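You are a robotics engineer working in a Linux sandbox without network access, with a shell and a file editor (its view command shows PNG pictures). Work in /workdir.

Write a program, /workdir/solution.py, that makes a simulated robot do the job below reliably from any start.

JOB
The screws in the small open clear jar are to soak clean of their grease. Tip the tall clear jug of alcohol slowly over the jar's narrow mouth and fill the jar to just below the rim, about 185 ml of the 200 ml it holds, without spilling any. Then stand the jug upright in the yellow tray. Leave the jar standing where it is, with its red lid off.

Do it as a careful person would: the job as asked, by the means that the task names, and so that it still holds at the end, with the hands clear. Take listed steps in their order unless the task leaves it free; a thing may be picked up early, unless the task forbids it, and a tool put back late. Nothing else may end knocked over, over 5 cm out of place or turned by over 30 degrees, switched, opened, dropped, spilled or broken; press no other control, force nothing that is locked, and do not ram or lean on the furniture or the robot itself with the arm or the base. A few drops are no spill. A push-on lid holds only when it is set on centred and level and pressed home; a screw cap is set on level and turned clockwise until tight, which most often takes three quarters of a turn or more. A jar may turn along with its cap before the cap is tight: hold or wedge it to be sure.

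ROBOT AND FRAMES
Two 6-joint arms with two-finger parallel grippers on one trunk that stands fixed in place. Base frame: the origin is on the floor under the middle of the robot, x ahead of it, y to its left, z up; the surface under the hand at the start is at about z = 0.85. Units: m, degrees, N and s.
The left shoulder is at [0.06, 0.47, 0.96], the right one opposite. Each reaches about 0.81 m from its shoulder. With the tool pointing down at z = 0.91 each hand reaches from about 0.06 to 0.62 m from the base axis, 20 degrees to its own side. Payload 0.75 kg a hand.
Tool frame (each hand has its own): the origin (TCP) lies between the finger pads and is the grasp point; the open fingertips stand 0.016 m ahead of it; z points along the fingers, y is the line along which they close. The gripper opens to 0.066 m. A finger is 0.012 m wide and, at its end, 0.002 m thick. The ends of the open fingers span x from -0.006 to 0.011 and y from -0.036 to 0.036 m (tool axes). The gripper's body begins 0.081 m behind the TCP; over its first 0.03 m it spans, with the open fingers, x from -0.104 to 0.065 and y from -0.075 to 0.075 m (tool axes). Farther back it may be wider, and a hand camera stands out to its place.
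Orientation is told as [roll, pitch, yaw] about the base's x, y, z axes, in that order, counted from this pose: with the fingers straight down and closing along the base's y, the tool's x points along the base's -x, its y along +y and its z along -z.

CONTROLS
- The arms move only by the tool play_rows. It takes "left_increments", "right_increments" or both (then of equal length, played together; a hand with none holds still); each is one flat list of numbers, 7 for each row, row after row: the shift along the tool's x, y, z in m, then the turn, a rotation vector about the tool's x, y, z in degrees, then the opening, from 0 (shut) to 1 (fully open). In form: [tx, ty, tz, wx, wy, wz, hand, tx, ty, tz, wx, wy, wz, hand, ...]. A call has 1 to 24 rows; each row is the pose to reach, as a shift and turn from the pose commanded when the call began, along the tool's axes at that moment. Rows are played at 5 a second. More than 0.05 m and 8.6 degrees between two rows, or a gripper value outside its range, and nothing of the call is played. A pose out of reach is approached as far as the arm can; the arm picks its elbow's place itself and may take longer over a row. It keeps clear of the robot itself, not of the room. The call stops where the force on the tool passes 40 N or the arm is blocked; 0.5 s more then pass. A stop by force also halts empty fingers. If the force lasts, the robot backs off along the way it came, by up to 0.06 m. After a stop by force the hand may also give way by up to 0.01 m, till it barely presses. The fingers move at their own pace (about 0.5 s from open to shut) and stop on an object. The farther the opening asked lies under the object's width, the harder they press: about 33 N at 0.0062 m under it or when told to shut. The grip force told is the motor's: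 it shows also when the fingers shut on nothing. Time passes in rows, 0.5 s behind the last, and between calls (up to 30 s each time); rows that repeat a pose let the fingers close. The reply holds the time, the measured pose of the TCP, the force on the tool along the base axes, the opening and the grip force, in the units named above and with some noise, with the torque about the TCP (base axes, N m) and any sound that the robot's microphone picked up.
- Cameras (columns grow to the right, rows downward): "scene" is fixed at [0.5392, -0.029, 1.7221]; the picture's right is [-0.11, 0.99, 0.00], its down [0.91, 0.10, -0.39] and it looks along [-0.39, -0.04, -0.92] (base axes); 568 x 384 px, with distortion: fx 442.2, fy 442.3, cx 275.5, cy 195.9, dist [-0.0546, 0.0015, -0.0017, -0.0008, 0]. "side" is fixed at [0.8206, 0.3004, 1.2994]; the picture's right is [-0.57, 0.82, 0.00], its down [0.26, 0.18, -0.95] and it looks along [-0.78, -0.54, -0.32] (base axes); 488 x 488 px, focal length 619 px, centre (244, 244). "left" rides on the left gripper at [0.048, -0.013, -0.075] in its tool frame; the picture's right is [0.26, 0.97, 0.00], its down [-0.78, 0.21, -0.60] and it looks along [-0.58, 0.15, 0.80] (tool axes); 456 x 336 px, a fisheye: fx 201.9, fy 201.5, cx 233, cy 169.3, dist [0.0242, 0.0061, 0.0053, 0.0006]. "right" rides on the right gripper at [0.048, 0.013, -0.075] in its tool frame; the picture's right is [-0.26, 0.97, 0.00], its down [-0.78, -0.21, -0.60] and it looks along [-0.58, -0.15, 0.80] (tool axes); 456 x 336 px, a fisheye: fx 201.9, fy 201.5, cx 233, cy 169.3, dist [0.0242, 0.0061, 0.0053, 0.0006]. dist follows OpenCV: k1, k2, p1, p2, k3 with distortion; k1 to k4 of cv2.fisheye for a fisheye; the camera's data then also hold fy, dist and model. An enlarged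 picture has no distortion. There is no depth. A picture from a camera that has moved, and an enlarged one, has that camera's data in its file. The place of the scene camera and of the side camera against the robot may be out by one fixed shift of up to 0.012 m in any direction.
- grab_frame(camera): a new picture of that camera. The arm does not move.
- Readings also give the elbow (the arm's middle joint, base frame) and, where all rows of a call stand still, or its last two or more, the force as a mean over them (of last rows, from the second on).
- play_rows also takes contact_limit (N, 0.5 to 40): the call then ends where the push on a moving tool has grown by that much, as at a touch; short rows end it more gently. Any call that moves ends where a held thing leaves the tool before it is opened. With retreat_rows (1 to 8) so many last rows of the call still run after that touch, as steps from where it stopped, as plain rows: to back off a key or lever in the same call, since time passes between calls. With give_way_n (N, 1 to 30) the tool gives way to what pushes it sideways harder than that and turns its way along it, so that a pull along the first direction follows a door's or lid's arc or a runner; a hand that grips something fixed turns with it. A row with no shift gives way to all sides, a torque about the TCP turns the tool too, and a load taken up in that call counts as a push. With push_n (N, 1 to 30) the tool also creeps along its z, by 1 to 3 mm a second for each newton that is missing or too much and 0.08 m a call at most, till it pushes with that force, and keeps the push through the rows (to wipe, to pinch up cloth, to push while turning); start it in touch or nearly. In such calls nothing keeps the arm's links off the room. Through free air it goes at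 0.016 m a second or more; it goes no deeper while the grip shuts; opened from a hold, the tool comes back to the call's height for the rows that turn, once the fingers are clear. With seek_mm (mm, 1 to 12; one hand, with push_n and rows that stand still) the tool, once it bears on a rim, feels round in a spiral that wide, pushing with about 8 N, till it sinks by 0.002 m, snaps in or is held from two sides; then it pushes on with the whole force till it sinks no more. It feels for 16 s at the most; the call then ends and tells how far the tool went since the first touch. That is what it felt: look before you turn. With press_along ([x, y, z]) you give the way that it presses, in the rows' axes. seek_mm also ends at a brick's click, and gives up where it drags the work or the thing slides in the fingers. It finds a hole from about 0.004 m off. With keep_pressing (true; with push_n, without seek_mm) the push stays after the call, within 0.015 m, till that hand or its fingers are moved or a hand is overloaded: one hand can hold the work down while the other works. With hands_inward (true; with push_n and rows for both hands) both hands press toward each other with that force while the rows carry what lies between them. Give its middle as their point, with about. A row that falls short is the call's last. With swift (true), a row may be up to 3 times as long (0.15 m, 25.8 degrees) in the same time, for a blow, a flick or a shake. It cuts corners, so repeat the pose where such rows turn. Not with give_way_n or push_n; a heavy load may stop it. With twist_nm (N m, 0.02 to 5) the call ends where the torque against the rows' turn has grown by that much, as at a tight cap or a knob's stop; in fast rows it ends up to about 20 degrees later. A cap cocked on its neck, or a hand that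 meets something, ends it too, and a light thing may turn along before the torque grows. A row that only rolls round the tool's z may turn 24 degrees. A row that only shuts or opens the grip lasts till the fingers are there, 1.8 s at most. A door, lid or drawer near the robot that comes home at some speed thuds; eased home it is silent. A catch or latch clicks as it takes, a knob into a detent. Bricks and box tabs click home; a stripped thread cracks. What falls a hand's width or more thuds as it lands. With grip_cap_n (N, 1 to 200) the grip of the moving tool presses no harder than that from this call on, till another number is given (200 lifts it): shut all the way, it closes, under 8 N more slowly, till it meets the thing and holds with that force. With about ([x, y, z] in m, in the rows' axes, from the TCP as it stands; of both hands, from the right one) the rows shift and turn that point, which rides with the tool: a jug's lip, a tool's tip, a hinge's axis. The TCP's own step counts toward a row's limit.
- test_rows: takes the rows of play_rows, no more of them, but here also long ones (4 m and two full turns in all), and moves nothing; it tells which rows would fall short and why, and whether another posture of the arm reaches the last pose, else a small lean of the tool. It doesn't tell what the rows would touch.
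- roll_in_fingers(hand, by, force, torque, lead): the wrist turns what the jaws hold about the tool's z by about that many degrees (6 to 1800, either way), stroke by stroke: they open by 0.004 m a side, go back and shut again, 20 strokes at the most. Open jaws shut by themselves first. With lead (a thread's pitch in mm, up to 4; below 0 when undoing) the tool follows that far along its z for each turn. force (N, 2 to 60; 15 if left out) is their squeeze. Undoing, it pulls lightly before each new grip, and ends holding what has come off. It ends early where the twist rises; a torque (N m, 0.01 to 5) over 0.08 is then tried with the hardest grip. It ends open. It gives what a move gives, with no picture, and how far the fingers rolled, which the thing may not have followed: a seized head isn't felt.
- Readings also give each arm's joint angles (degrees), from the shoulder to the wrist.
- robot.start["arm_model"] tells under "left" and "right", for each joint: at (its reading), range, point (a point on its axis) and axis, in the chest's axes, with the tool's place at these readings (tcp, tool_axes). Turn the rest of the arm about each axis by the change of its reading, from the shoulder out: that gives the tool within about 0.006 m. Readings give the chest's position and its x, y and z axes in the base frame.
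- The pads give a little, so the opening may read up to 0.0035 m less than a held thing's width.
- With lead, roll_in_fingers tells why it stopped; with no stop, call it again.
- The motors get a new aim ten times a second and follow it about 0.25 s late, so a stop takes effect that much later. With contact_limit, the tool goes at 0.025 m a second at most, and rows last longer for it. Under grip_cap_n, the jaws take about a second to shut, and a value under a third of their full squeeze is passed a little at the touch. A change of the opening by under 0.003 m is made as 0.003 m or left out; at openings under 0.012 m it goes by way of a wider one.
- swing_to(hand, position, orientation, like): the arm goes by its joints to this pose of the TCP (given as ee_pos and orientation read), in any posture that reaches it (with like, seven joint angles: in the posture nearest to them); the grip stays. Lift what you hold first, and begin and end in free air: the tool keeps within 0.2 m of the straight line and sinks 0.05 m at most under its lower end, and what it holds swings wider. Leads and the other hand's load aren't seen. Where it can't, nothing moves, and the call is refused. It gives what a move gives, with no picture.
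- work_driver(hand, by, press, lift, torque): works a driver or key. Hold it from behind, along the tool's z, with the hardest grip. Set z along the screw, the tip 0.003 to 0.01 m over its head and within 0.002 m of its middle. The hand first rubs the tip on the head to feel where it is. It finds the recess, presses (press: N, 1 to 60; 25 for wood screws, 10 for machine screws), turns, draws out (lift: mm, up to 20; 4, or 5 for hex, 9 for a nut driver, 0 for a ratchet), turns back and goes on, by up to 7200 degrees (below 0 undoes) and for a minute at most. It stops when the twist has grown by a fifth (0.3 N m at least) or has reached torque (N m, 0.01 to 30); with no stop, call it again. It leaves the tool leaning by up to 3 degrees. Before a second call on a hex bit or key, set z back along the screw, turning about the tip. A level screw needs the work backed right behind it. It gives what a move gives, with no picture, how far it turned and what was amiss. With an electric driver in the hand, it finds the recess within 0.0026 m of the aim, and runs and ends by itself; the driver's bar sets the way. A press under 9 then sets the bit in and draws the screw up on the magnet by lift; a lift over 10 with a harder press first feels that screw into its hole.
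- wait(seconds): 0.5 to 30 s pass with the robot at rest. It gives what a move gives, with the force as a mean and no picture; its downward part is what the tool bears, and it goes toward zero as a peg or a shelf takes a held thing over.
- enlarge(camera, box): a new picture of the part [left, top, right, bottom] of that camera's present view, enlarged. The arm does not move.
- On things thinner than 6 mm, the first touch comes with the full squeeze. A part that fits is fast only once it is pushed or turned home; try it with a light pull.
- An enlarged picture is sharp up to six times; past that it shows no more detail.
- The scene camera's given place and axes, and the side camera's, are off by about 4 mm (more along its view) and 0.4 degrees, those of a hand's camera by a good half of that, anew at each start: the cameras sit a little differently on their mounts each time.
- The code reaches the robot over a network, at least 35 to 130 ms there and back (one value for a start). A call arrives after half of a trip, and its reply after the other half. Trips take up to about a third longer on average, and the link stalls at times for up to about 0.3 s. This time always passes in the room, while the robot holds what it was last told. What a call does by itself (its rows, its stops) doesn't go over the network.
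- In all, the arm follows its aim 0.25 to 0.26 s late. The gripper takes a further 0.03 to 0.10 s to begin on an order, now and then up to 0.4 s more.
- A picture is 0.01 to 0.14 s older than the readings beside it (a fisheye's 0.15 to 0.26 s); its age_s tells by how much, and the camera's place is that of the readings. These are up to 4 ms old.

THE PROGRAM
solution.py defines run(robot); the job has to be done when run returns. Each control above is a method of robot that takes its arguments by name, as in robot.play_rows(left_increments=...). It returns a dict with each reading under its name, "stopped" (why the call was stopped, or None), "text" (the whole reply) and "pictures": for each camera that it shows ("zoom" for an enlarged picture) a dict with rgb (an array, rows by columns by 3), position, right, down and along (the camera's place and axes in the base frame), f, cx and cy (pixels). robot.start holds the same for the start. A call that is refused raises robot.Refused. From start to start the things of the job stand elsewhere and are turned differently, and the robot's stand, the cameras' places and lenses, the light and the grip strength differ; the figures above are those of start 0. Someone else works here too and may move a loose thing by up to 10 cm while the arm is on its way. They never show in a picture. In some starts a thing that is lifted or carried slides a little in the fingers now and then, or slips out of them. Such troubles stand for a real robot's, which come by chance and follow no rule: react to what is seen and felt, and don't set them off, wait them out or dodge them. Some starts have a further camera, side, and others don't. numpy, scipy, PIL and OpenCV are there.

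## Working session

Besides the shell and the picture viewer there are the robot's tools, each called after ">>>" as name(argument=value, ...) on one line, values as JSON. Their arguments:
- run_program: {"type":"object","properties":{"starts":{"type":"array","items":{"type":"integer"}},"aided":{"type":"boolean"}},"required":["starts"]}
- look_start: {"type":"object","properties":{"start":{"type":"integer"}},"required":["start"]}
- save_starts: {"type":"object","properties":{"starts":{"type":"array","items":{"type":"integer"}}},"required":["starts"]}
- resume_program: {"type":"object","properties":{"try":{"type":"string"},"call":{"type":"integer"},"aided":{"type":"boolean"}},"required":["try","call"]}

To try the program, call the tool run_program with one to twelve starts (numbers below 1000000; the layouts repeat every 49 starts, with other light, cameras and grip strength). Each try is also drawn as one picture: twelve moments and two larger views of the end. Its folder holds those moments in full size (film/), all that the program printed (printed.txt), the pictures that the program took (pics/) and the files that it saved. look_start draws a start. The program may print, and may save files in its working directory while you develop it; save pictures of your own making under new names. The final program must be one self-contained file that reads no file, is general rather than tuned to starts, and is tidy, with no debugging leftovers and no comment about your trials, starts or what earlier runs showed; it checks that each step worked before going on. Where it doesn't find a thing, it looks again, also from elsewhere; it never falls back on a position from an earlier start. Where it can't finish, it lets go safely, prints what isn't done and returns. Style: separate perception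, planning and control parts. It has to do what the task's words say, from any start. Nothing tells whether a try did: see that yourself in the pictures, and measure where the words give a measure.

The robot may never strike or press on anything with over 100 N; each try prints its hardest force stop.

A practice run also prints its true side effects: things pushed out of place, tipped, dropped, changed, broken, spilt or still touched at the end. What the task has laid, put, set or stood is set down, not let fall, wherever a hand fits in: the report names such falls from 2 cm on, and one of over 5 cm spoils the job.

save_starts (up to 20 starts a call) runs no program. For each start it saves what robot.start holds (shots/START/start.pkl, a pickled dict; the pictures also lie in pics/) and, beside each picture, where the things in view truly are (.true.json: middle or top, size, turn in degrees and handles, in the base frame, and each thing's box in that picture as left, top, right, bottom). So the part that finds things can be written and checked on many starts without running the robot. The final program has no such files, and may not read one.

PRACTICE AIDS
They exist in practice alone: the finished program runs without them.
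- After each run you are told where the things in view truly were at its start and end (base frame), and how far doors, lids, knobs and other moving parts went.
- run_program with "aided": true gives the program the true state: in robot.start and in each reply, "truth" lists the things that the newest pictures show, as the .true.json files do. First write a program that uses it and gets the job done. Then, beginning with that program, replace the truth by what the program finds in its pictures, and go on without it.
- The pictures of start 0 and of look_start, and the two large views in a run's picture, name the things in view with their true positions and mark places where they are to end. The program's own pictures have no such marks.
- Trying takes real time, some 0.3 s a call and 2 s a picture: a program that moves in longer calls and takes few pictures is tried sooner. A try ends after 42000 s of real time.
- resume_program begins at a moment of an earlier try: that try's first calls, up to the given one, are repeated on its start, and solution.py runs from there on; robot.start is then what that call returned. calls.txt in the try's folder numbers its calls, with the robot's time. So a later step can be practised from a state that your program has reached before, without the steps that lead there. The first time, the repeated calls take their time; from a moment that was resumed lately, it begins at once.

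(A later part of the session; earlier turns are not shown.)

```bash
cd /workdir; cat src/g_arm.py src/h_survey.py src/i_carry.py
```

```text
# ================================================================ control: one arm

TOOL_DOWN = np.diag([-1.0, 1.0, -1.0])
ROWS_PER_SECOND, ROWS_PER_CALL = 5, 24
JOINT_PLAY = np.radians([0.2, 1.0, 0.4, 0.35, 0.35, 0.4])


class Setback(Exception):
    """A step did not work out; the job is taken up again from a fresh look at the bench."""


def eased(count):
    return 0.5 - 0.5 * np.cos(np.pi * np.arange(1, count + 1) / count)


def stretches(path, speed, rate):
    """Cuts a dense path into eased runs of rows, one for each call; speed and rate of turn are peak values."""
    distance, angle = separation(path[:-1], path[1:])
    times = np.append(0, np.cumsum(np.maximum(distance / speed, angle / rate) + 1e-9))
    rows = np.pi / 2 * ROWS_PER_SECOND * times[-1]
    calls = int(rows // ROWS_PER_CALL) + 1
    for call in range(calls):
        wanted = (call + eased(max(2, int(rows / calls) + 1))) / calls * times[-1]
        places = np.minimum(np.interp(wanted, times, np.arange(len(path))), len(path) - 1 - 1e-6)
        yield [blend(path[int(i)], path[int(i) + 1], [i % 1])[0] for i in places]


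def take_picture(robot, camera):
    return View(robot.grab_frame(camera=camera)["pictures"][camera])


def enlarge(robot, camera, view, point, reach):
    """An enlarged picture of what lies round a point, for a camera that has not moved since it took view."""
    return View(robot.enlarge(camera=camera, box=view.box_around(point, reach))["pictures"]["zoom"])


class Arm:
    """Moves one arm along tool poses, leading each joint by what its friction and load hold back."""

    def __init__(self, robot, name):
        self.robot, self.name = robot, name
        self.links = Linkage(robot.start, name)
        self.opening = 1.0
        self.take_reading(robot.start)
        self.mount = inverse(View(robot.start["pictures"][name]).pose()) @ self.pose
        self.command = self.pose
        self.sag = np.radians([0.0, -0.7, 0.0, 0.0, 0.0, 0.0])

    def take_reading(self, reply):
        R = Rotation.from_euler("xyz", reply[self.name + "_orientation"], degrees=True).as_matrix()
        self.pose = pose(R @ TOOL_DOWN, reply[self.name + "_ee_pos"])
        self.gap = reply[self.name + "_finger_gap"]

    def look(self):
        view = take_picture(self.robot, self.name)
        self.pose = view.pose() @ self.mount
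        return view

    def play(self, commands):
        """Sends one command a row."""
        steps = inverse(self.command) @ np.array(commands)
        rows = np.column_stack([origin(steps), Rotation.from_matrix(steps[:, :3, :3]).as_rotvec(degrees=True),
                                np.full(len(steps), self.opening)])
        try:
            reply = self.robot.play_rows(**{self.name + "_increments": rows.ravel().tolist()})
        except self.robot.Refused as refusal:
            raise Setback(f"a move of the {self.name} arm was refused ({refusal})") from None
        self.take_reading(reply)
        if reply["stopped"]:
            self.command = self.links.tool(self.links.joints(self.pose) + self.sag)
            raise Setback(f"the {self.name} arm was stopped ({reply['stopped']})")
        self.command = commands[-1]

    def lead(self, poses):
        """The commands under which the tool should pass through these poses, and each joint's last sense."""
        held = self.links.joints(self.pose)
        offset = self.links.joints(self.command) - held
        commands, sense = [], np.zeros(6)
        for wanted in self.links.joints(np.array(poses)):
            moving = np.abs(wanted - held) > np.radians(0.06)
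            sense = np.where(moving, np.sign(wanted - held), sense)
            aim = np.where(sense != 0, self.sag + sense * JOINT_PLAY, offset)
            offset = offset + np.clip(aim - offset, -np.radians(1.3), np.radians(1.3))
            held = np.where(moving, wanted, held)
            commands.append(self.links.tool(held + offset))
        return commands, sense

    def follow(self, poses, in_free_air=True):
        """Plays one pose a row; in free air, it learns each joint's sag from how far it trails its command."""
        before = self.links.joints(self.pose)
        commands, sense = self.lead(poses)
        self.play(commands)
        if in_free_air:
            now = self.links.joints(self.pose)
            lag = self.links.joints(self.command) - now
            slid = (np.abs(now - before) > np.radians(0.15)) & (sense != 0)
            self.sag = np.where(slid, lag - sense * JOINT_PLAY, np.clip(self.sag, lag - JOINT_PLAY, lag + JOINT_PLAY))

    def glide(self, path, speed, rate):
        for poses in stretches(path, speed, rate):
            self.follow(poses)

    def move(self, T, speed=0.08, rate=20.0):
        self.glide(np.array([self.pose, T]), speed, rate)

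    def swing(self, T):
        self.glide(self.links.by_joints(self.pose, T), 0.17, 32.0)

    def park(self):
        parked = self.links.tool(PARK_JOINTS)
        if separation(self.pose, parked)[0] > 0.04:
            self.swing(parked)

    def set_opening(self, *openings):
        for self.opening in openings:
            self.play([self.command] * 3)
# ================================================================ control: looking over the bench

JAR_FOUND, JUG_FOUND, TRAY_FOUND = 0.6, 0.5, 0.6
LOOKOUTS = np.radians([[-30, -10, 70, 0, 115, -30], [-60, 10, 50, 0, 115, -60]])


def find_jar(view, closer):
    """The centre of the jar's ring, or None. closer(point, reach) gives an enlarged picture."""
    fits = [fit_ring(view, standing(place), 0.008, *view.doubt()) for place in jar_candidates(view)]
    for ring, share in sorted(fits, key=lambda fit: -fit[1])[:2]:
        if share > 0.3:
            ring, share = fit_ring(closer(origin(ring), 0.06), ring, 0.006, *view.doubt())
            if share > JAR_FOUND:
                return view.at_height(origin(ring), TABLE_Z + RING_HEIGHT)
    return None


def find_jug(view, closer, hints):
    """The centre of the standing jug's rim, or None. hints are places where it was last stood."""
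    fits = [fit_jug(view, standing(place), 0.025, *view.doubt()) for place in [*hints, *jug_candidates(view)]]
    for jug, quality in sorted(fits, key=lambda fit: -fit[1])[:3]:
        if quality > 0.3:
            jug = standing(view.at_height(origin(jug), TABLE_Z + JUG_HEIGHT))
            jug, quality = fit_jug(closer(origin(jug) - 0.05 * UP, 0.09), jug, 0.012, *view.doubt())
            if quality > JUG_FOUND:
                return view.at_height(origin(jug), TABLE_Z + JUG_HEIGHT)
    return None


def viewpoints(robot, arms):
    """Names cameras one after another: the fixed ones, then those on the hands, each brought over the bench."""
    yield "scene"
    if "side" in robot.start["pictures"]:
        yield "side"
    for arm in arms:
        mirror = np.array([arm.links.side, 1, 1, 1, 1, arm.links.side])
        for joints in LOOKOUTS:
            arm.swing(arm.links.tool(joints * mirror))
            yield arm.name
        arm.park()


def survey(robot, arms, hints):
    """Finds the jug, the jar and the tray with the arms out of the way."""
    for arm in arms:
        arm.park()
    jug = jar = tray = overview = None
    for camera in viewpoints(robot, arms):
        view = take_picture(robot, camera)
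        overview = overview or view

        def closer(point, reach):
            return enlarge(robot, camera, view, point, reach)

        jar = find_jar(view, closer) if jar is None else jar
        jug = find_jug(view, closer, hints) if jug is None else jug
        if tray is None:
            tray, share = find_tray(view)
            tray = tray if share > TRAY_FOUND else None
        missing = [name for name, found in (("jug", jug), ("jar", jar), ("tray", tray)) if found is None]
        if not missing:
            for arm in arms:
                arm.park()
            return Bench(jug, jar, tray, Clutter(overview, jug, jar), overview)
    raise Setback("no camera shows the " + " or the ".join(missing))
# ================================================================ control: the jug in a hand

OPEN, HALF_SHUT, SHUT = 0.7, 0.3, 0.0
STANDING_FIT, HELD_FIT = 0.5, 0.36
MOST_SLIDE = 0.010


class Carrier:
    """One arm picking up, carrying and setting down the jug.

    An arm's readings are a little off, so it works in its own frame: offset takes the bench's places there.
    """

    def __init__(self, arm, other, bench):
        self.arm, self.other, self.bench = arm, other, bench
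        self.grip, self.holding = None, False
        self.offset, self.volume = np.zeros(3), None

    def jug(self):
        return self.arm.pose @ self.grip.held

    def up_at(self, tool):
        """The vertical as the arm reads it near a tool pose: its errors turn with the waist."""
        return turn(UP, self.arm.links.waist(tool)) @ self.up_at_zero_waist

    def sight_standing(self, jug, reach, lean):
        view = self.arm.look()
        jug, quality = fit_jug(view, jug, reach, reach, lean)
        if quality < STANDING_FIT:
            raise Setback("the jug is not where it stood")
        return view, jug

    def reach_for(self, lean):
        """Brings the open fingers round the jug's wall, and measures how much the jug holds."""
        arm, links = self.arm, self.arm.links
        self.grip = Grip.pinch(links, lean)
        jug = self.grip.stand(self.bench.jug)[0][0]
        arm.opening = OPEN
        arm.swing(links.drawn_back(self.grip.tool(jug), 13))
        view, jug = self.sight_standing(jug, 0.035, 0.1)
        surfaces = [jug_surface(view, jug)]
        self.grip = reaching_pinch(links, lean, surfaces[0][0], jug)
        if self.grip is None:
            raise Setback("the jug is out of reach")
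        arm.move(shifted(self.grip.tool(jug), (self.grip.depth() + FINGERS_CLEAR) * axis_of(jug)))
        view, jug = self.sight_standing(jug, 0.012, 0.05)
        surfaces.append(jug_surface(view, jug))
        self.volume = jug_volume(max(surfaces, key=lambda surface: surface[1])[0])
        self.grip.up, self.offset = axis_of(jug), origin(jug) - self.bench.jug
        self.up_at_zero_waist = turn(UP, -links.waist(arm.pose)) @ axis_of(jug)
        return jug

    def pinch(self, jug):
        """Closes on the wall of the standing jug, from just above it or from round it."""
        for _ in range(3):
            self.arm.move(self.grip.tool(jug), 0.05)
            _, jug = self.sight_standing(jug, 0.006, 0.02)
            if separation(self.arm.pose, self.grip.tool(jug))[0] < 0.003:
                break
        self.stood = jug
        self.grip = Grip(self.arm.links, inverse(self.arm.pose) @ jug, self.grip.up)
        self.full_depth, self.quality = self.grip.depth(), 1.0
        self.arm.set_opening(HALF_SHUT, SHUT)
        self.holding = True
        self.check_hold()

    def pick_up(self, lean):
        self.pinch(self.reach_for(lean))
        for height in (0.5 * LIFT, LIFT):
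            self.arm.move(shifted(self.arm.pose, (height - (origin(self.jug()) - origin(self.stood))[2]) * self.grip.up),
                          0.04)
            self.check_hold()

    def track(self):
        """Takes note of how the jug sits in the fingers, and returns the picture that shows it."""
        view = self.arm.look()
        jug, quality = refine_jug(view, [self.jug()])
        if quality < self.quality - 0.05:
            jug, quality = search_held_jug(view, self.jug(), origin(self.arm.pose))
        if self.arm.gap < 0.001:
            self.holding = False
            raise Setback("the jug is no longer in the fingers")
        if quality > HELD_FIT:
            self.grip.held, self.quality = inverse(self.arm.pose) @ jug, quality
        return view

    def check_hold(self):
        view = self.track()
        if self.grip.depth() < self.full_depth - MOST_SLIDE:
            raise Setback("the jug has slid in the fingers")
        return view

    def carry(self, goal, keep_high=True, checked=True):
        """Takes the jug to a pose, looking at it after each stretch of the way."""
        path = plan_carry(self.grip, self.jug(), goal, self.bench.jar + self.offset,
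                          self.other.links.balls(self.other.pose), keep_high)
        if path is None:
            raise Setback("there is no free way for the jug")
        for poses in stretches(path, 0.11, 22.0):
            self.arm.follow(poses)
            self.check_hold() if checked else self.track()

    def standing_at(self, spots, costs):
        """The jug's pose, in this arm's frame, at the best of the bench's spots that it reaches."""
        jug = best_stand(self.grip, spots + self.offset, costs, 4.0)
        if jug is None:
            raise Setback("there is no place for the jug within reach")
        self.grip.up = self.up_at(self.grip.tool(jug))
        return pose(turn_onto(axis_of(jug), self.grip.up) @ jug[:3, :3], origin(jug))

    def to_spot(self, costs=None, checked=True):
        """Carries the jug over a free spot of the bench, by default a near one."""
        spots, crowding = self.bench.free_spots()
        if costs is None:
            costs = crowding + 5 * norm(spots + self.offset - origin(self.jug()))
        jug = self.standing_at(spots, costs)
        self.carry(shifted(jug, LIFT * UP), checked=checked)
        return jug

    def tray_moved(self):
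        """Looks whether the tray has been moved, and takes its new place if that shows well enough."""
        view = take_picture(self.arm.robot, "scene")
        if newly_yellow(self.bench.overview, view) < 0.0008:
            return False
        self.bench.overview = view
        self.bench.tray, share = find_tray(view)
        if share < 0.8:
            raise Setback("the tray is not where it stood")
        return True

    def to_tray(self):
        """Carries the jug over the tray."""
        self.tray_moved()
        for _ in range(3):
            jug = self.standing_at(*tray_spots(self.bench.tray))
            self.carry(shifted(jug, LIFT * UP))
            if not self.tray_moved():
                return jug
        raise Setback("the tray does not stay in its place")

    def set_down(self, jug):
        """Lowers the jug from above a standing pose till the arm trails because the jug stands, and lets go."""
        arm, up = self.arm, axis_of(jug)
        arm.move(self.grip.tool(shifted(jug, 0.02 * up)), 0.05)
        self.track()
        start = arm.pose
        for depth in np.arange(0.008, 0.075, 0.008):
            before, aim = arm.pose, shifted(start, -depth * up)
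            arm.follow(blend(shifted(aim, 0.008 * up), aim, np.arange(1, 5) / 4), in_free_air=False)
            if (origin(arm.pose) - origin(aim)) @ up > 0.007 and (origin(before) - origin(arm.pose)) @ up < 0.003:
                break
        else:
            raise Setback("the jug does not come to stand")
        place = origin(self.jug()) - self.offset
        self.let_go()
        return place

    def let_go(self):
        """Opens the fingers and draws them up out of the jug."""
        arm = self.arm
        arm.set_opening(0.15, OPEN)
        self.holding = False
        arm.move(shifted(arm.pose, (self.full_depth + FINGERS_CLEAR) * self.grip.up), 0.05)
        arm.move(arm.links.drawn_back(arm.pose, 8), 0.12)
```

```bash
cd /workdir; cat src/j_pour.py src/k_job.py exp/dev2.py; cat tools/runs.py tools/lib.py tools/zooms.py
```

```text
# ================================================================ control: the pour

WANTED_ML = 185.0
CLING_TILT = 2.2
TIP_RATE, STEP_ROWS = 2.0, 7


class Pour:
    """Tips the jug over the jar while the other hand's camera watches.

    ring is the jar's ring in the pouring arm's frame, seen_ring the same in the watching arm's frame.
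    """

    def __init__(self, carrier, jar_ml):
        self.carrier, self.arm, self.watcher = carrier, carrier.arm, carrier.other
        self.jar_ml, self.total_ml = jar_ml, jar_ml + carrier.volume
        self.brim = tilt_holding(carrier.volume)
        self.misses = 0

    def take_places(self):
        """Brings the jug to its waiting place and the other hand to where it sees the jar."""
        carrier, bench = self.carrier, self.carrier.bench
        for _ in range(3):
            jar = bench.jar + carrier.offset
            self.plan = plan_pour(carrier.grip, self.watcher.links, jar, self.brim, bench.clutter.room, 4.0)
            if self.plan is None:
                raise Setback("the jar is out of reach")
            carrier.grip.up = carrier.up_at(carrier.grip.tool(self.plan.stage))
            carrier.carry(self.plan.stage)
            self.watcher.swing(self.plan.watch)
            self.wide = self.watcher.look()
            ring, share = fit_ring(self.closer(bench.jar, 0.085), standing(bench.jar), 0.04, 0.03, 0.1)
            if share > 0.4:
                ring, share = fit_ring(self.closer(origin(ring), 0.05), ring, 0.004, 0.015, 0.1)
            if share > JAR_FOUND:
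                self.ring = standing(jar, carrier.grip.up)
                self.seen_ring = facing(ring, self.plan.stage)
                return
            self.watcher.park()
            scene = take_picture(self.arm.robot, "scene")
            jar = find_jar(scene, lambda point, reach: enlarge(self.arm.robot, "scene", scene, point, reach))
            if jar is None:
                break
            bench.jar = jar
        raise Setback("the jar is not where it stood")

    def closer(self, point, reach):
        return enlarge(self.arm.robot, self.watcher.name, self.wide, point, reach)

    def sight_from_hand(self, reach):
        """Moves the ring towards where the pouring hand's camera sees it; tells whether it does."""
        view = self.carrier.check_hold()
        jug = self.carrier.jug()
        zoom = enlarge(self.arm.robot, self.arm.name, view, origin(self.ring), 0.04 + reach)
        ring, share = fit_ring(zoom, self.ring, reach, reach, 0.02 if reach else 0.003)
        expected, seen = lip_state(self.ring, jug), lip_state(ring, jug)
        self.own = (expected, seen, share, ring)
        if share < 0.35 or norm((seen - expected)[:3]) > 0.008 + 1.5 * reach:
            return False
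        trust = np.array([1, 1, 1, 0]) if reach > 0.01 else np.array([0.3, 0.5, 0.2, 0])
        self.ring = ring_for(expected + trust * (seen - expected), jug, axis_of(ring))
        return True

    def sight_from_side(self, reach):
        """Moves the ring across the watching camera's line of sight to fit its picture; tells whether it could."""
        jug = self.carrier.jug()
        self.zoom = self.closer(apply(self.seen_ring, [-0.025, 0, 0.025]), 0.085)
        ring, share = fit_ring(self.zoom, self.seen_ring)
        guess = self.seen_ring @ inverse(facing(self.ring, jug)) @ jug
        fitted, quality = fit_jug(self.zoom, guess, 0.004 + reach, 0.0, 0.03 if reach else 0.01)
        expected, seen = lip_state(self.ring, jug), lip_state(self.seen_ring, fitted)
        sight = unit(apply(inverse(self.seen_ring), self.zoom.position))
        change = seen - expected
        change[:3] -= (change[:3] @ sight) * sight
        self.watched = (expected, seen, quality, share, fitted)
        if share < 0.35 or norm(origin(ring) - origin(self.seen_ring)) > 0.008:
            raise Setback("the jar has moved")
        if quality < 0.3 or norm(change[:3]) > 0.006 + reach or abs(change[3]) > 2.5 + 300 * reach:
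            return False
        self.ring = ring_for(expected + [0.8, 0.8, 0.8, 0.5] * change, jug, axis_of(self.ring))
        if reach:
            self.seen_ring = facing(self.seen_ring, fitted)
        return True

    def measure(self, reach=0.0):
        """Updates the ring's pose from both hands' pictures; returns how many of the two showed it."""
        count = self.sight_from_hand(reach) + self.sight_from_side(reach / 2)
        self.tilt = angle_between(axis_of(self.ring), axis_of(self.carrier.jug()))
        self.misses = 0 if count else self.misses + 1
        if self.misses > 1:
            raise Setback("the lip is no longer seen over the jar")
        return count

    def tip(self, tilts, raised=0.0):
        self.arm.follow(self.carrier.grip.tool(pouring_pose(self.ring, self.plan.yaw, tilts, self.brim, raised)))

    def tip_to(self, tilt, rate):
        rows = int(np.clip(np.ceil(abs(tilt - self.tilt) / rate * ROWS_PER_SECOND), 2, ROWS_PER_CALL))
        self.tip(np.linspace(self.tilt, tilt, rows + 1)[1:])
        self.measure()

    def line_up(self):
        """Brings the lip down over the mouth at a tilt just short of pouring."""
        self.carrier.carry(approach_pose(self.ring, self.plan.yaw, self.brim), keep_high=False)
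        self.measure(0.03)
        for tilt, raised in ((self.brim - 5, 0.008), (self.brim - 2, 0.0)):
            self.arm.move(self.carrier.grip.tool(pouring_pose(self.ring, self.plan.yaw, tilt, self.brim, raised)),
                          0.02, 4.0)
            confirmed = self.measure(0.008) == 2
        if not confirmed:
            raise Setback("the two cameras do not agree that the lip is over the jar")

    def tilt_for(self, jar_ml):
        return min(tilt_holding(self.total_ml - jar_ml) + CLING_TILT, LAST_TILT)

    def fill(self):
        self.tip_to(self.brim + 7, TIP_RATE)
        while self.tilt < self.tilt_for(150) - 0.7:
            self.tip_to(min(self.tilt + TIP_RATE * STEP_ROWS / ROWS_PER_SECOND, self.tilt_for(150)), TIP_RATE)
        while self.tilt < self.tilt_for(WANTED_ML) - 0.4:
            self.tip_to(min(self.tilt + 1.2, self.tilt_for(WANTED_ML)), 1.2)
        self.jar_ml = WANTED_ML

    def stop_flow(self):
        """Tips the jug back about its lip from where it is now, rising so that its wall stays clear of the jar."""
        up, jug = axis_of(self.ring), self.carrier.jug()
        lip, back = lip_of(jug, up), turn(np.cross(axis_of(jug), up), 10 * eased(4))
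        moves = pose(back, lip - back @ lip + np.outer(0.009 * eased(4), up))
        self.arm.follow(moves @ self.arm.pose)

    def withdraw(self):
        """Raises the jug off the jar and sends the watching hand away."""
        self.carrier.carry(self.plan.stage, keep_high=False, checked=False)
        self.watcher.park()

    def run(self):
        self.take_places()
        try:
            self.line_up()
            self.fill()
            self.measure()
            self.stop_flow()
            self.measure()
        except Setback:
            if self.carrier.holding:
                self.stop_flow()
                self.withdraw()
            raise
        self.withdraw()
# ================================================================ control: the job

MOST_LEGS = 12


class Job:
    def __init__(self, robot):
        self.robot = robot
        self.arms = {name: Arm(robot, name) for name in ("left", "right")}
        self.jar_ml, self.filled, self.in_tray = 0.0, False, False
        self.brim, self.hints, self.carrier = tilt_holding(275.0), [], None

    def leg(self):
        """Looks over the bench and, unless the job is done, takes the jug one trip further."""
        arms = list(self.arms.values())
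        bench = survey(self.robot, arms, self.hints)
        self.in_tray = bench.in_tray(bench.jug, -0.008)
        if self.filled and self.in_tray:
            return
        leg = plan_leg([arm.links for arm in arms], bench, self.brim, self.filled)
        if leg is None:
            raise Setback("no hand reaches far enough")
        other = next(arm for arm in arms if arm.name != leg.name)
        carrier = self.carrier = Carrier(self.arms[leg.name], other, bench)
        carrier.pick_up(leg.lean)
        self.in_tray, self.brim = False, tilt_holding(carrier.volume)
        if leg.pours:
            Pour(carrier, self.jar_ml).run()
            self.filled = True
        self.hints = [carrier.set_down(carrier.to_tray() if leg.to_tray else carrier.to_spot(leg.spot_costs))]

    def recover(self):
        """Stands a jug that is still held on the bench, and clears the hands."""
        carrier = self.carrier
        if carrier and carrier.holding:
            carrier.other.park()
            carrier.track()
            near = norm((origin(carrier.jug()) - origin(carrier.stood))[:2]) < 0.02
            self.hints = [carrier.set_down(carrier.stood if near else carrier.to_spot(checked=False))]


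def run(robot):
    job = Job(robot)
    for _ in range(MOST_LEGS):
        try:
            job.leg()
        except Setback as setback:
            print("Starting again, because", setback)
            job.recover()
        if job.filled and job.in_tray:
            print("Done: the jar is filled and the jug stands in the tray.")
            return
    print("Not done.")


# ---- dev instrumentation
import time as _time, pickle as _pickle, os as _os, traceback as _tb
np.set_printoptions(precision=4,suppress=True,linewidth=200)
try: START=int(_os.getcwd().split('start')[-1])
except Exception: START=-1
_log=open('log.txt','w');_T=[0.0,0]
def log(*a):
    print('%5.1f #%d'%tuple(_T),*a,file=_log);_log.flush()
def mm(v): return np.round(np.asarray(v)*1000,1)
def st(s): return '[%5.1f %5.1f %5.1f %5.1f]'%(s[0]*1e3,s[1]*1e3,s[2]*1e3-15.5,s[3])
class Logged:
    def __init__(s,robot): s._r=robot;s.start=robot.start;s.Refused=robot.Refused;s.t0=_time.time();s.last=robot.start
    def __getattr__(s,k):
        def call(**kw):
            r=getattr(s._r,k)(**kw);_T[1]+=1;s.last=r
            if r.get('t'): _T[0]=r['t']
            return r
        return call
def thing(r,name):
    for t in r.get('truth',[]):
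        if t['name']==name: return t
def wrap(owner,name,after):
    f=owner[name] if isinstance(owner,dict) else getattr(owner,name)
    def g(*a,**k):
        t=_time.process_time()
        try: r=f(*a,**k)
        except Setback as e:
            log(name,'SETBACK',e);raise
        x=after(r,*a)
        if x is not None: log(name,x,'(%.2fs)'%(_time.process_time()-t))
        return r
    if isinstance(owner,dict): owner[name]=g
    else: setattr(owner,name,g)
G=globals();SAVE=[]
def keep(kind,**k):
    SAVE.append(dict(kind=kind,t=_T[0],n=_T[1],**k));_pickle.dump(SAVE,open('save.pkl','wb'))
wrap(G,'survey',lambda b,*a:f'jug {mm(b.jug)} jar {mm(b.jar)} tray {mm(origin(b.tray))}')
wrap(G,'plan_leg',lambda l,*a:l and f'{l.name} lean {l.lean} pours {l.pours} tray {l.to_tray} cost {l.cost:.1f}')
wrap(G,'fit_jug',lambda r,v,g,*a:(keep('fit_jug',guess=g,fit=r[0],q=r[1]),None if v.fisheye is False and v.width!=v.height and v.dist is not None or (len(a)>2 and a[2]==0.02 and a[1]==0) else f'{mm(origin(r[0])-origin(g))} lean {angle_between(axis_of(r[0]),axis_of(g)):.1f} q {r[1]:.2f}')[1])
wrap(G,'jug_surface',lambda r,*a:f'{mm(r[0])} V {jug_volume(r[0]):.0f} score {r[1]:.2f}')
wrap(G,'search_held_jug',lambda r,v,g,*a:f'{mm(origin(r[0])-origin(g))} q {r[1]:.2f}')
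wrap(G,'find_tray',lambda r,v,*a:f'{mm(origin(r[0]))} share {r[1]:.2f} ')
wrap(Carrier,'track',lambda r,c:(keep('track',jug=c.jug(),tool=c.arm.pose),f'centre {mm(origin(c.grip.held))} axis {np.round(axis_of(c.grip.held),3)} depth {mm(c.grip.depth())} q {c.quality:.2f} gap {c.arm.gap} tilt {angle_between(axis_of(c.jug()),c.grip.up):.1f} '+str((thing(c.arm.robot.last,"alcohol jug") or {}).get("tilt","")))[1])
wrap(Carrier,'reach_for',lambda r,c,*a:f'offset {mm(c.offset)} up {c.grip.up} V {c.volume:.0f}')
wrap(Carrier,'set_down',lambda r,c,j:f'at {mm(r)} vs plan {mm(r+c.offset-origin(j))}')
wrap(Carrier,'let_go',lambda r,c:'')
wrap(Arm,'follow',lambda r,a,p,*k:f'{a.name} n {len(p)} err {mm(origin(a.pose)-origin(p[-1]))} {separation(a.pose,p[-1])[1]:.1f} ease {a.links.ease(np.array(p)).min():.0f} z {a.pose[2,3]:.4f}')
wrap(Pour,'take_places',lambda r,p:f'yaw {p.plan.yaw} brim {p.brim:.1f} seen {mm(origin(p.seen_ring)-p.carrier.bench.jar)} {axis_of(p.seen_ring)} eye {wrapped(azimuth(p.wide.position-origin(p.seen_ring))-p.plan.yaw):.0f} {norm(p.wide.position-origin(p.seen_ring)):.2f}')
EXTRA=True
def _m(r,p,*a):
    e,o,sh,oring=p.own;e2,w,q,rs,fitted=p.watched;jug=p.carrier.jug();s=lip_state(p.ring,jug);robot=p.arm.robot
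    keep('measure',ring=p.seen_ring,state=s,own=o,watched=w,total=p.total_ml,brim=p.brim,fitted=fitted,own_ring=oring,jug=jug,myring=p.ring,truth=thing(robot.last,'alcohol jug'))
    if EXTRA and p.tilt<p.brim:
        enlarge(robot,'scene',p.carrier.bench.overview,p.carrier.bench.jar-0.05*heading(p.plan.yaw)+0.02*UP,0.1);keep('scenezoom',truth=thing(robot.last,'alcohol jug'),jar=thing(robot.start,'screw jar'))
    ff=p.total_ml-jug_holds(s[3]-CLING_TILT)
    if EXTRA and ff>140: p.closer(apply(p.seen_ring,0.002*UP),0.045);keep('level',ring=p.seen_ring,ff=ff)
    sl=np.radians(90-s[3])-JUG_TAPER;c=(s[2]-RING_TO_MOUTH-(JAR_NECK_R+s[0])*np.tan(sl))*np.cos(sl)
    return f'{r} exp {st(e)} own {st(o)} {sh:.2f} obs {st(w)} {q:.2f} -> {st(s)} gap {c*1e3:.1f} ff {ff:.0f} true {(thing(robot.last,"alcohol jug") or {}).get("tilt")}'
wrap(Pour,'measure',_m)
wrap(G,'newly_yellow',lambda r,*a:'%.5f'%r)
_play=Arm.play
def _p(a,c):
    q0=a.links.joints(a.pose);c0=a.links.joints(a.command);_play(a,c)
    SAVE.append(dict(kind='play',t=_T[0],n=_T[1],name=a.name,q0=q0,c0=c0,c=a.links.joints(np.array(c)),q=a.links.joints(a.pose),gap=a.gap,read=a.robot.last[a.name+'_joint angles'],force=a.robot.last[a.name+'_contact_force']))
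Arm.play=_p
_run=run
def run(robot):
    robot=Logged(robot)
    try: _run(robot)
    except Exception:
        log(_tb.format_exc());print(_tb.format_exc()[-600:])
    keep('end');log('end real %.0f'%(_time.time()-robot.t0))
exec(open('/workdir/tools/lib.py').read())
def entries(run):
    """saved entries; e['pic'](k) gives the file of the k-th last picture before it"""
    S=pickle.load(open(f'/workdir/runs/{run}/save.pkl','rb'))
    calls=[l.split() for l in open(f'/workdir/runs/{run}/calls.txt').read().splitlines()]
    nums=[int(c[0]) for c in calls if c[-1] in('grab_frame','enlarge')]
    files=[f for f in sorted(glob.glob(f'/workdir/runs/{run}/pics/*.png')) if not os.path.basename(f).startswith('000')]
    for e in S: e['files']=[f for n,f in zip(nums,files) if n<=e['n']][::-1]
    return S
import glob,json,sys,pickle,time,os
sys.path.insert(0,'/workdir/tools')
from tile import tile
exec(''.join(open(f).read() for f in sorted(glob.glob('/workdir/src/*.py'))))
np.set_printoptions(precision=4,suppress=True,linewidth=170)
def load(f):
    p=json.load(open(f[:-4]+'.json'));p['rgb']=cv2.imread(f)[:,:,::-1].copy();return View(p)
def draw(v,sets,k=2,box=None,gain=1.0,rad=4):
    im=cv2.resize(np.clip(v.rgb[:,:,::-1]*gain,0,255).astype(np.uint8),None,fx=k,fy=k,interpolation=cv2.INTER_CUBIC)
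    cols=[(0,255,0),(255,255,0),(0,255,255),(255,0,255),(255,128,0),(0,128,255)]
    for i,X in enumerate(sets):
        for a,b in (v.project(X) if np.shape(X)[-1]==3 else np.array(X)).reshape(-1,2):
            if abs(a)<5000 and abs(b)<5000: cv2.circle(im,(int(round((a*k-.5)*4)),int(round((b*k-.5)*4))),rad,cols[i%6],-1,cv2.LINE_AA,2)
    if box: im=im[int(box[1]*k):int(box[3]*k),int(box[0]*k):int(box[2]*k)]
    return np.ascontiguousarray(im)
def tool_of(v,name):
    sg=1 if name=='left' else -1
    C=np.array([[0.26*sg,0.97,0],[-0.78,0.21*sg,-0.6],[-0.58,0.15*sg,0.8]]);U,_,V=np.linalg.svd(C);C=U@V
    R=v.axes.T@C;return pose(R,v.position-R@[0.048,-0.013*sg,-0.075])
import sys,glob,cv2,os,numpy as np
sys.path.insert(0,'/workdir/tools')
from tile import tile
fs=[f for d in sys.argv[3:] for f in (sorted(glob.glob(d+'/pics/*zoom.png')) if os.path.isdir(d) else [d])]
ims=[]
for f in fs:
    i=cv2.imread(f)
    if i.shape[1]==456: i=i[::-1,::-1]
    ims.append(np.clip(i*(150/np.percentile(i,80)),0,255).astype(np.uint8))
cv2.imwrite('/workdir/my/a.png',tile(ims,int(sys.argv[1]),int(sys.argv[2]),[os.path.basename(f)[:3] for f in fs]))
```

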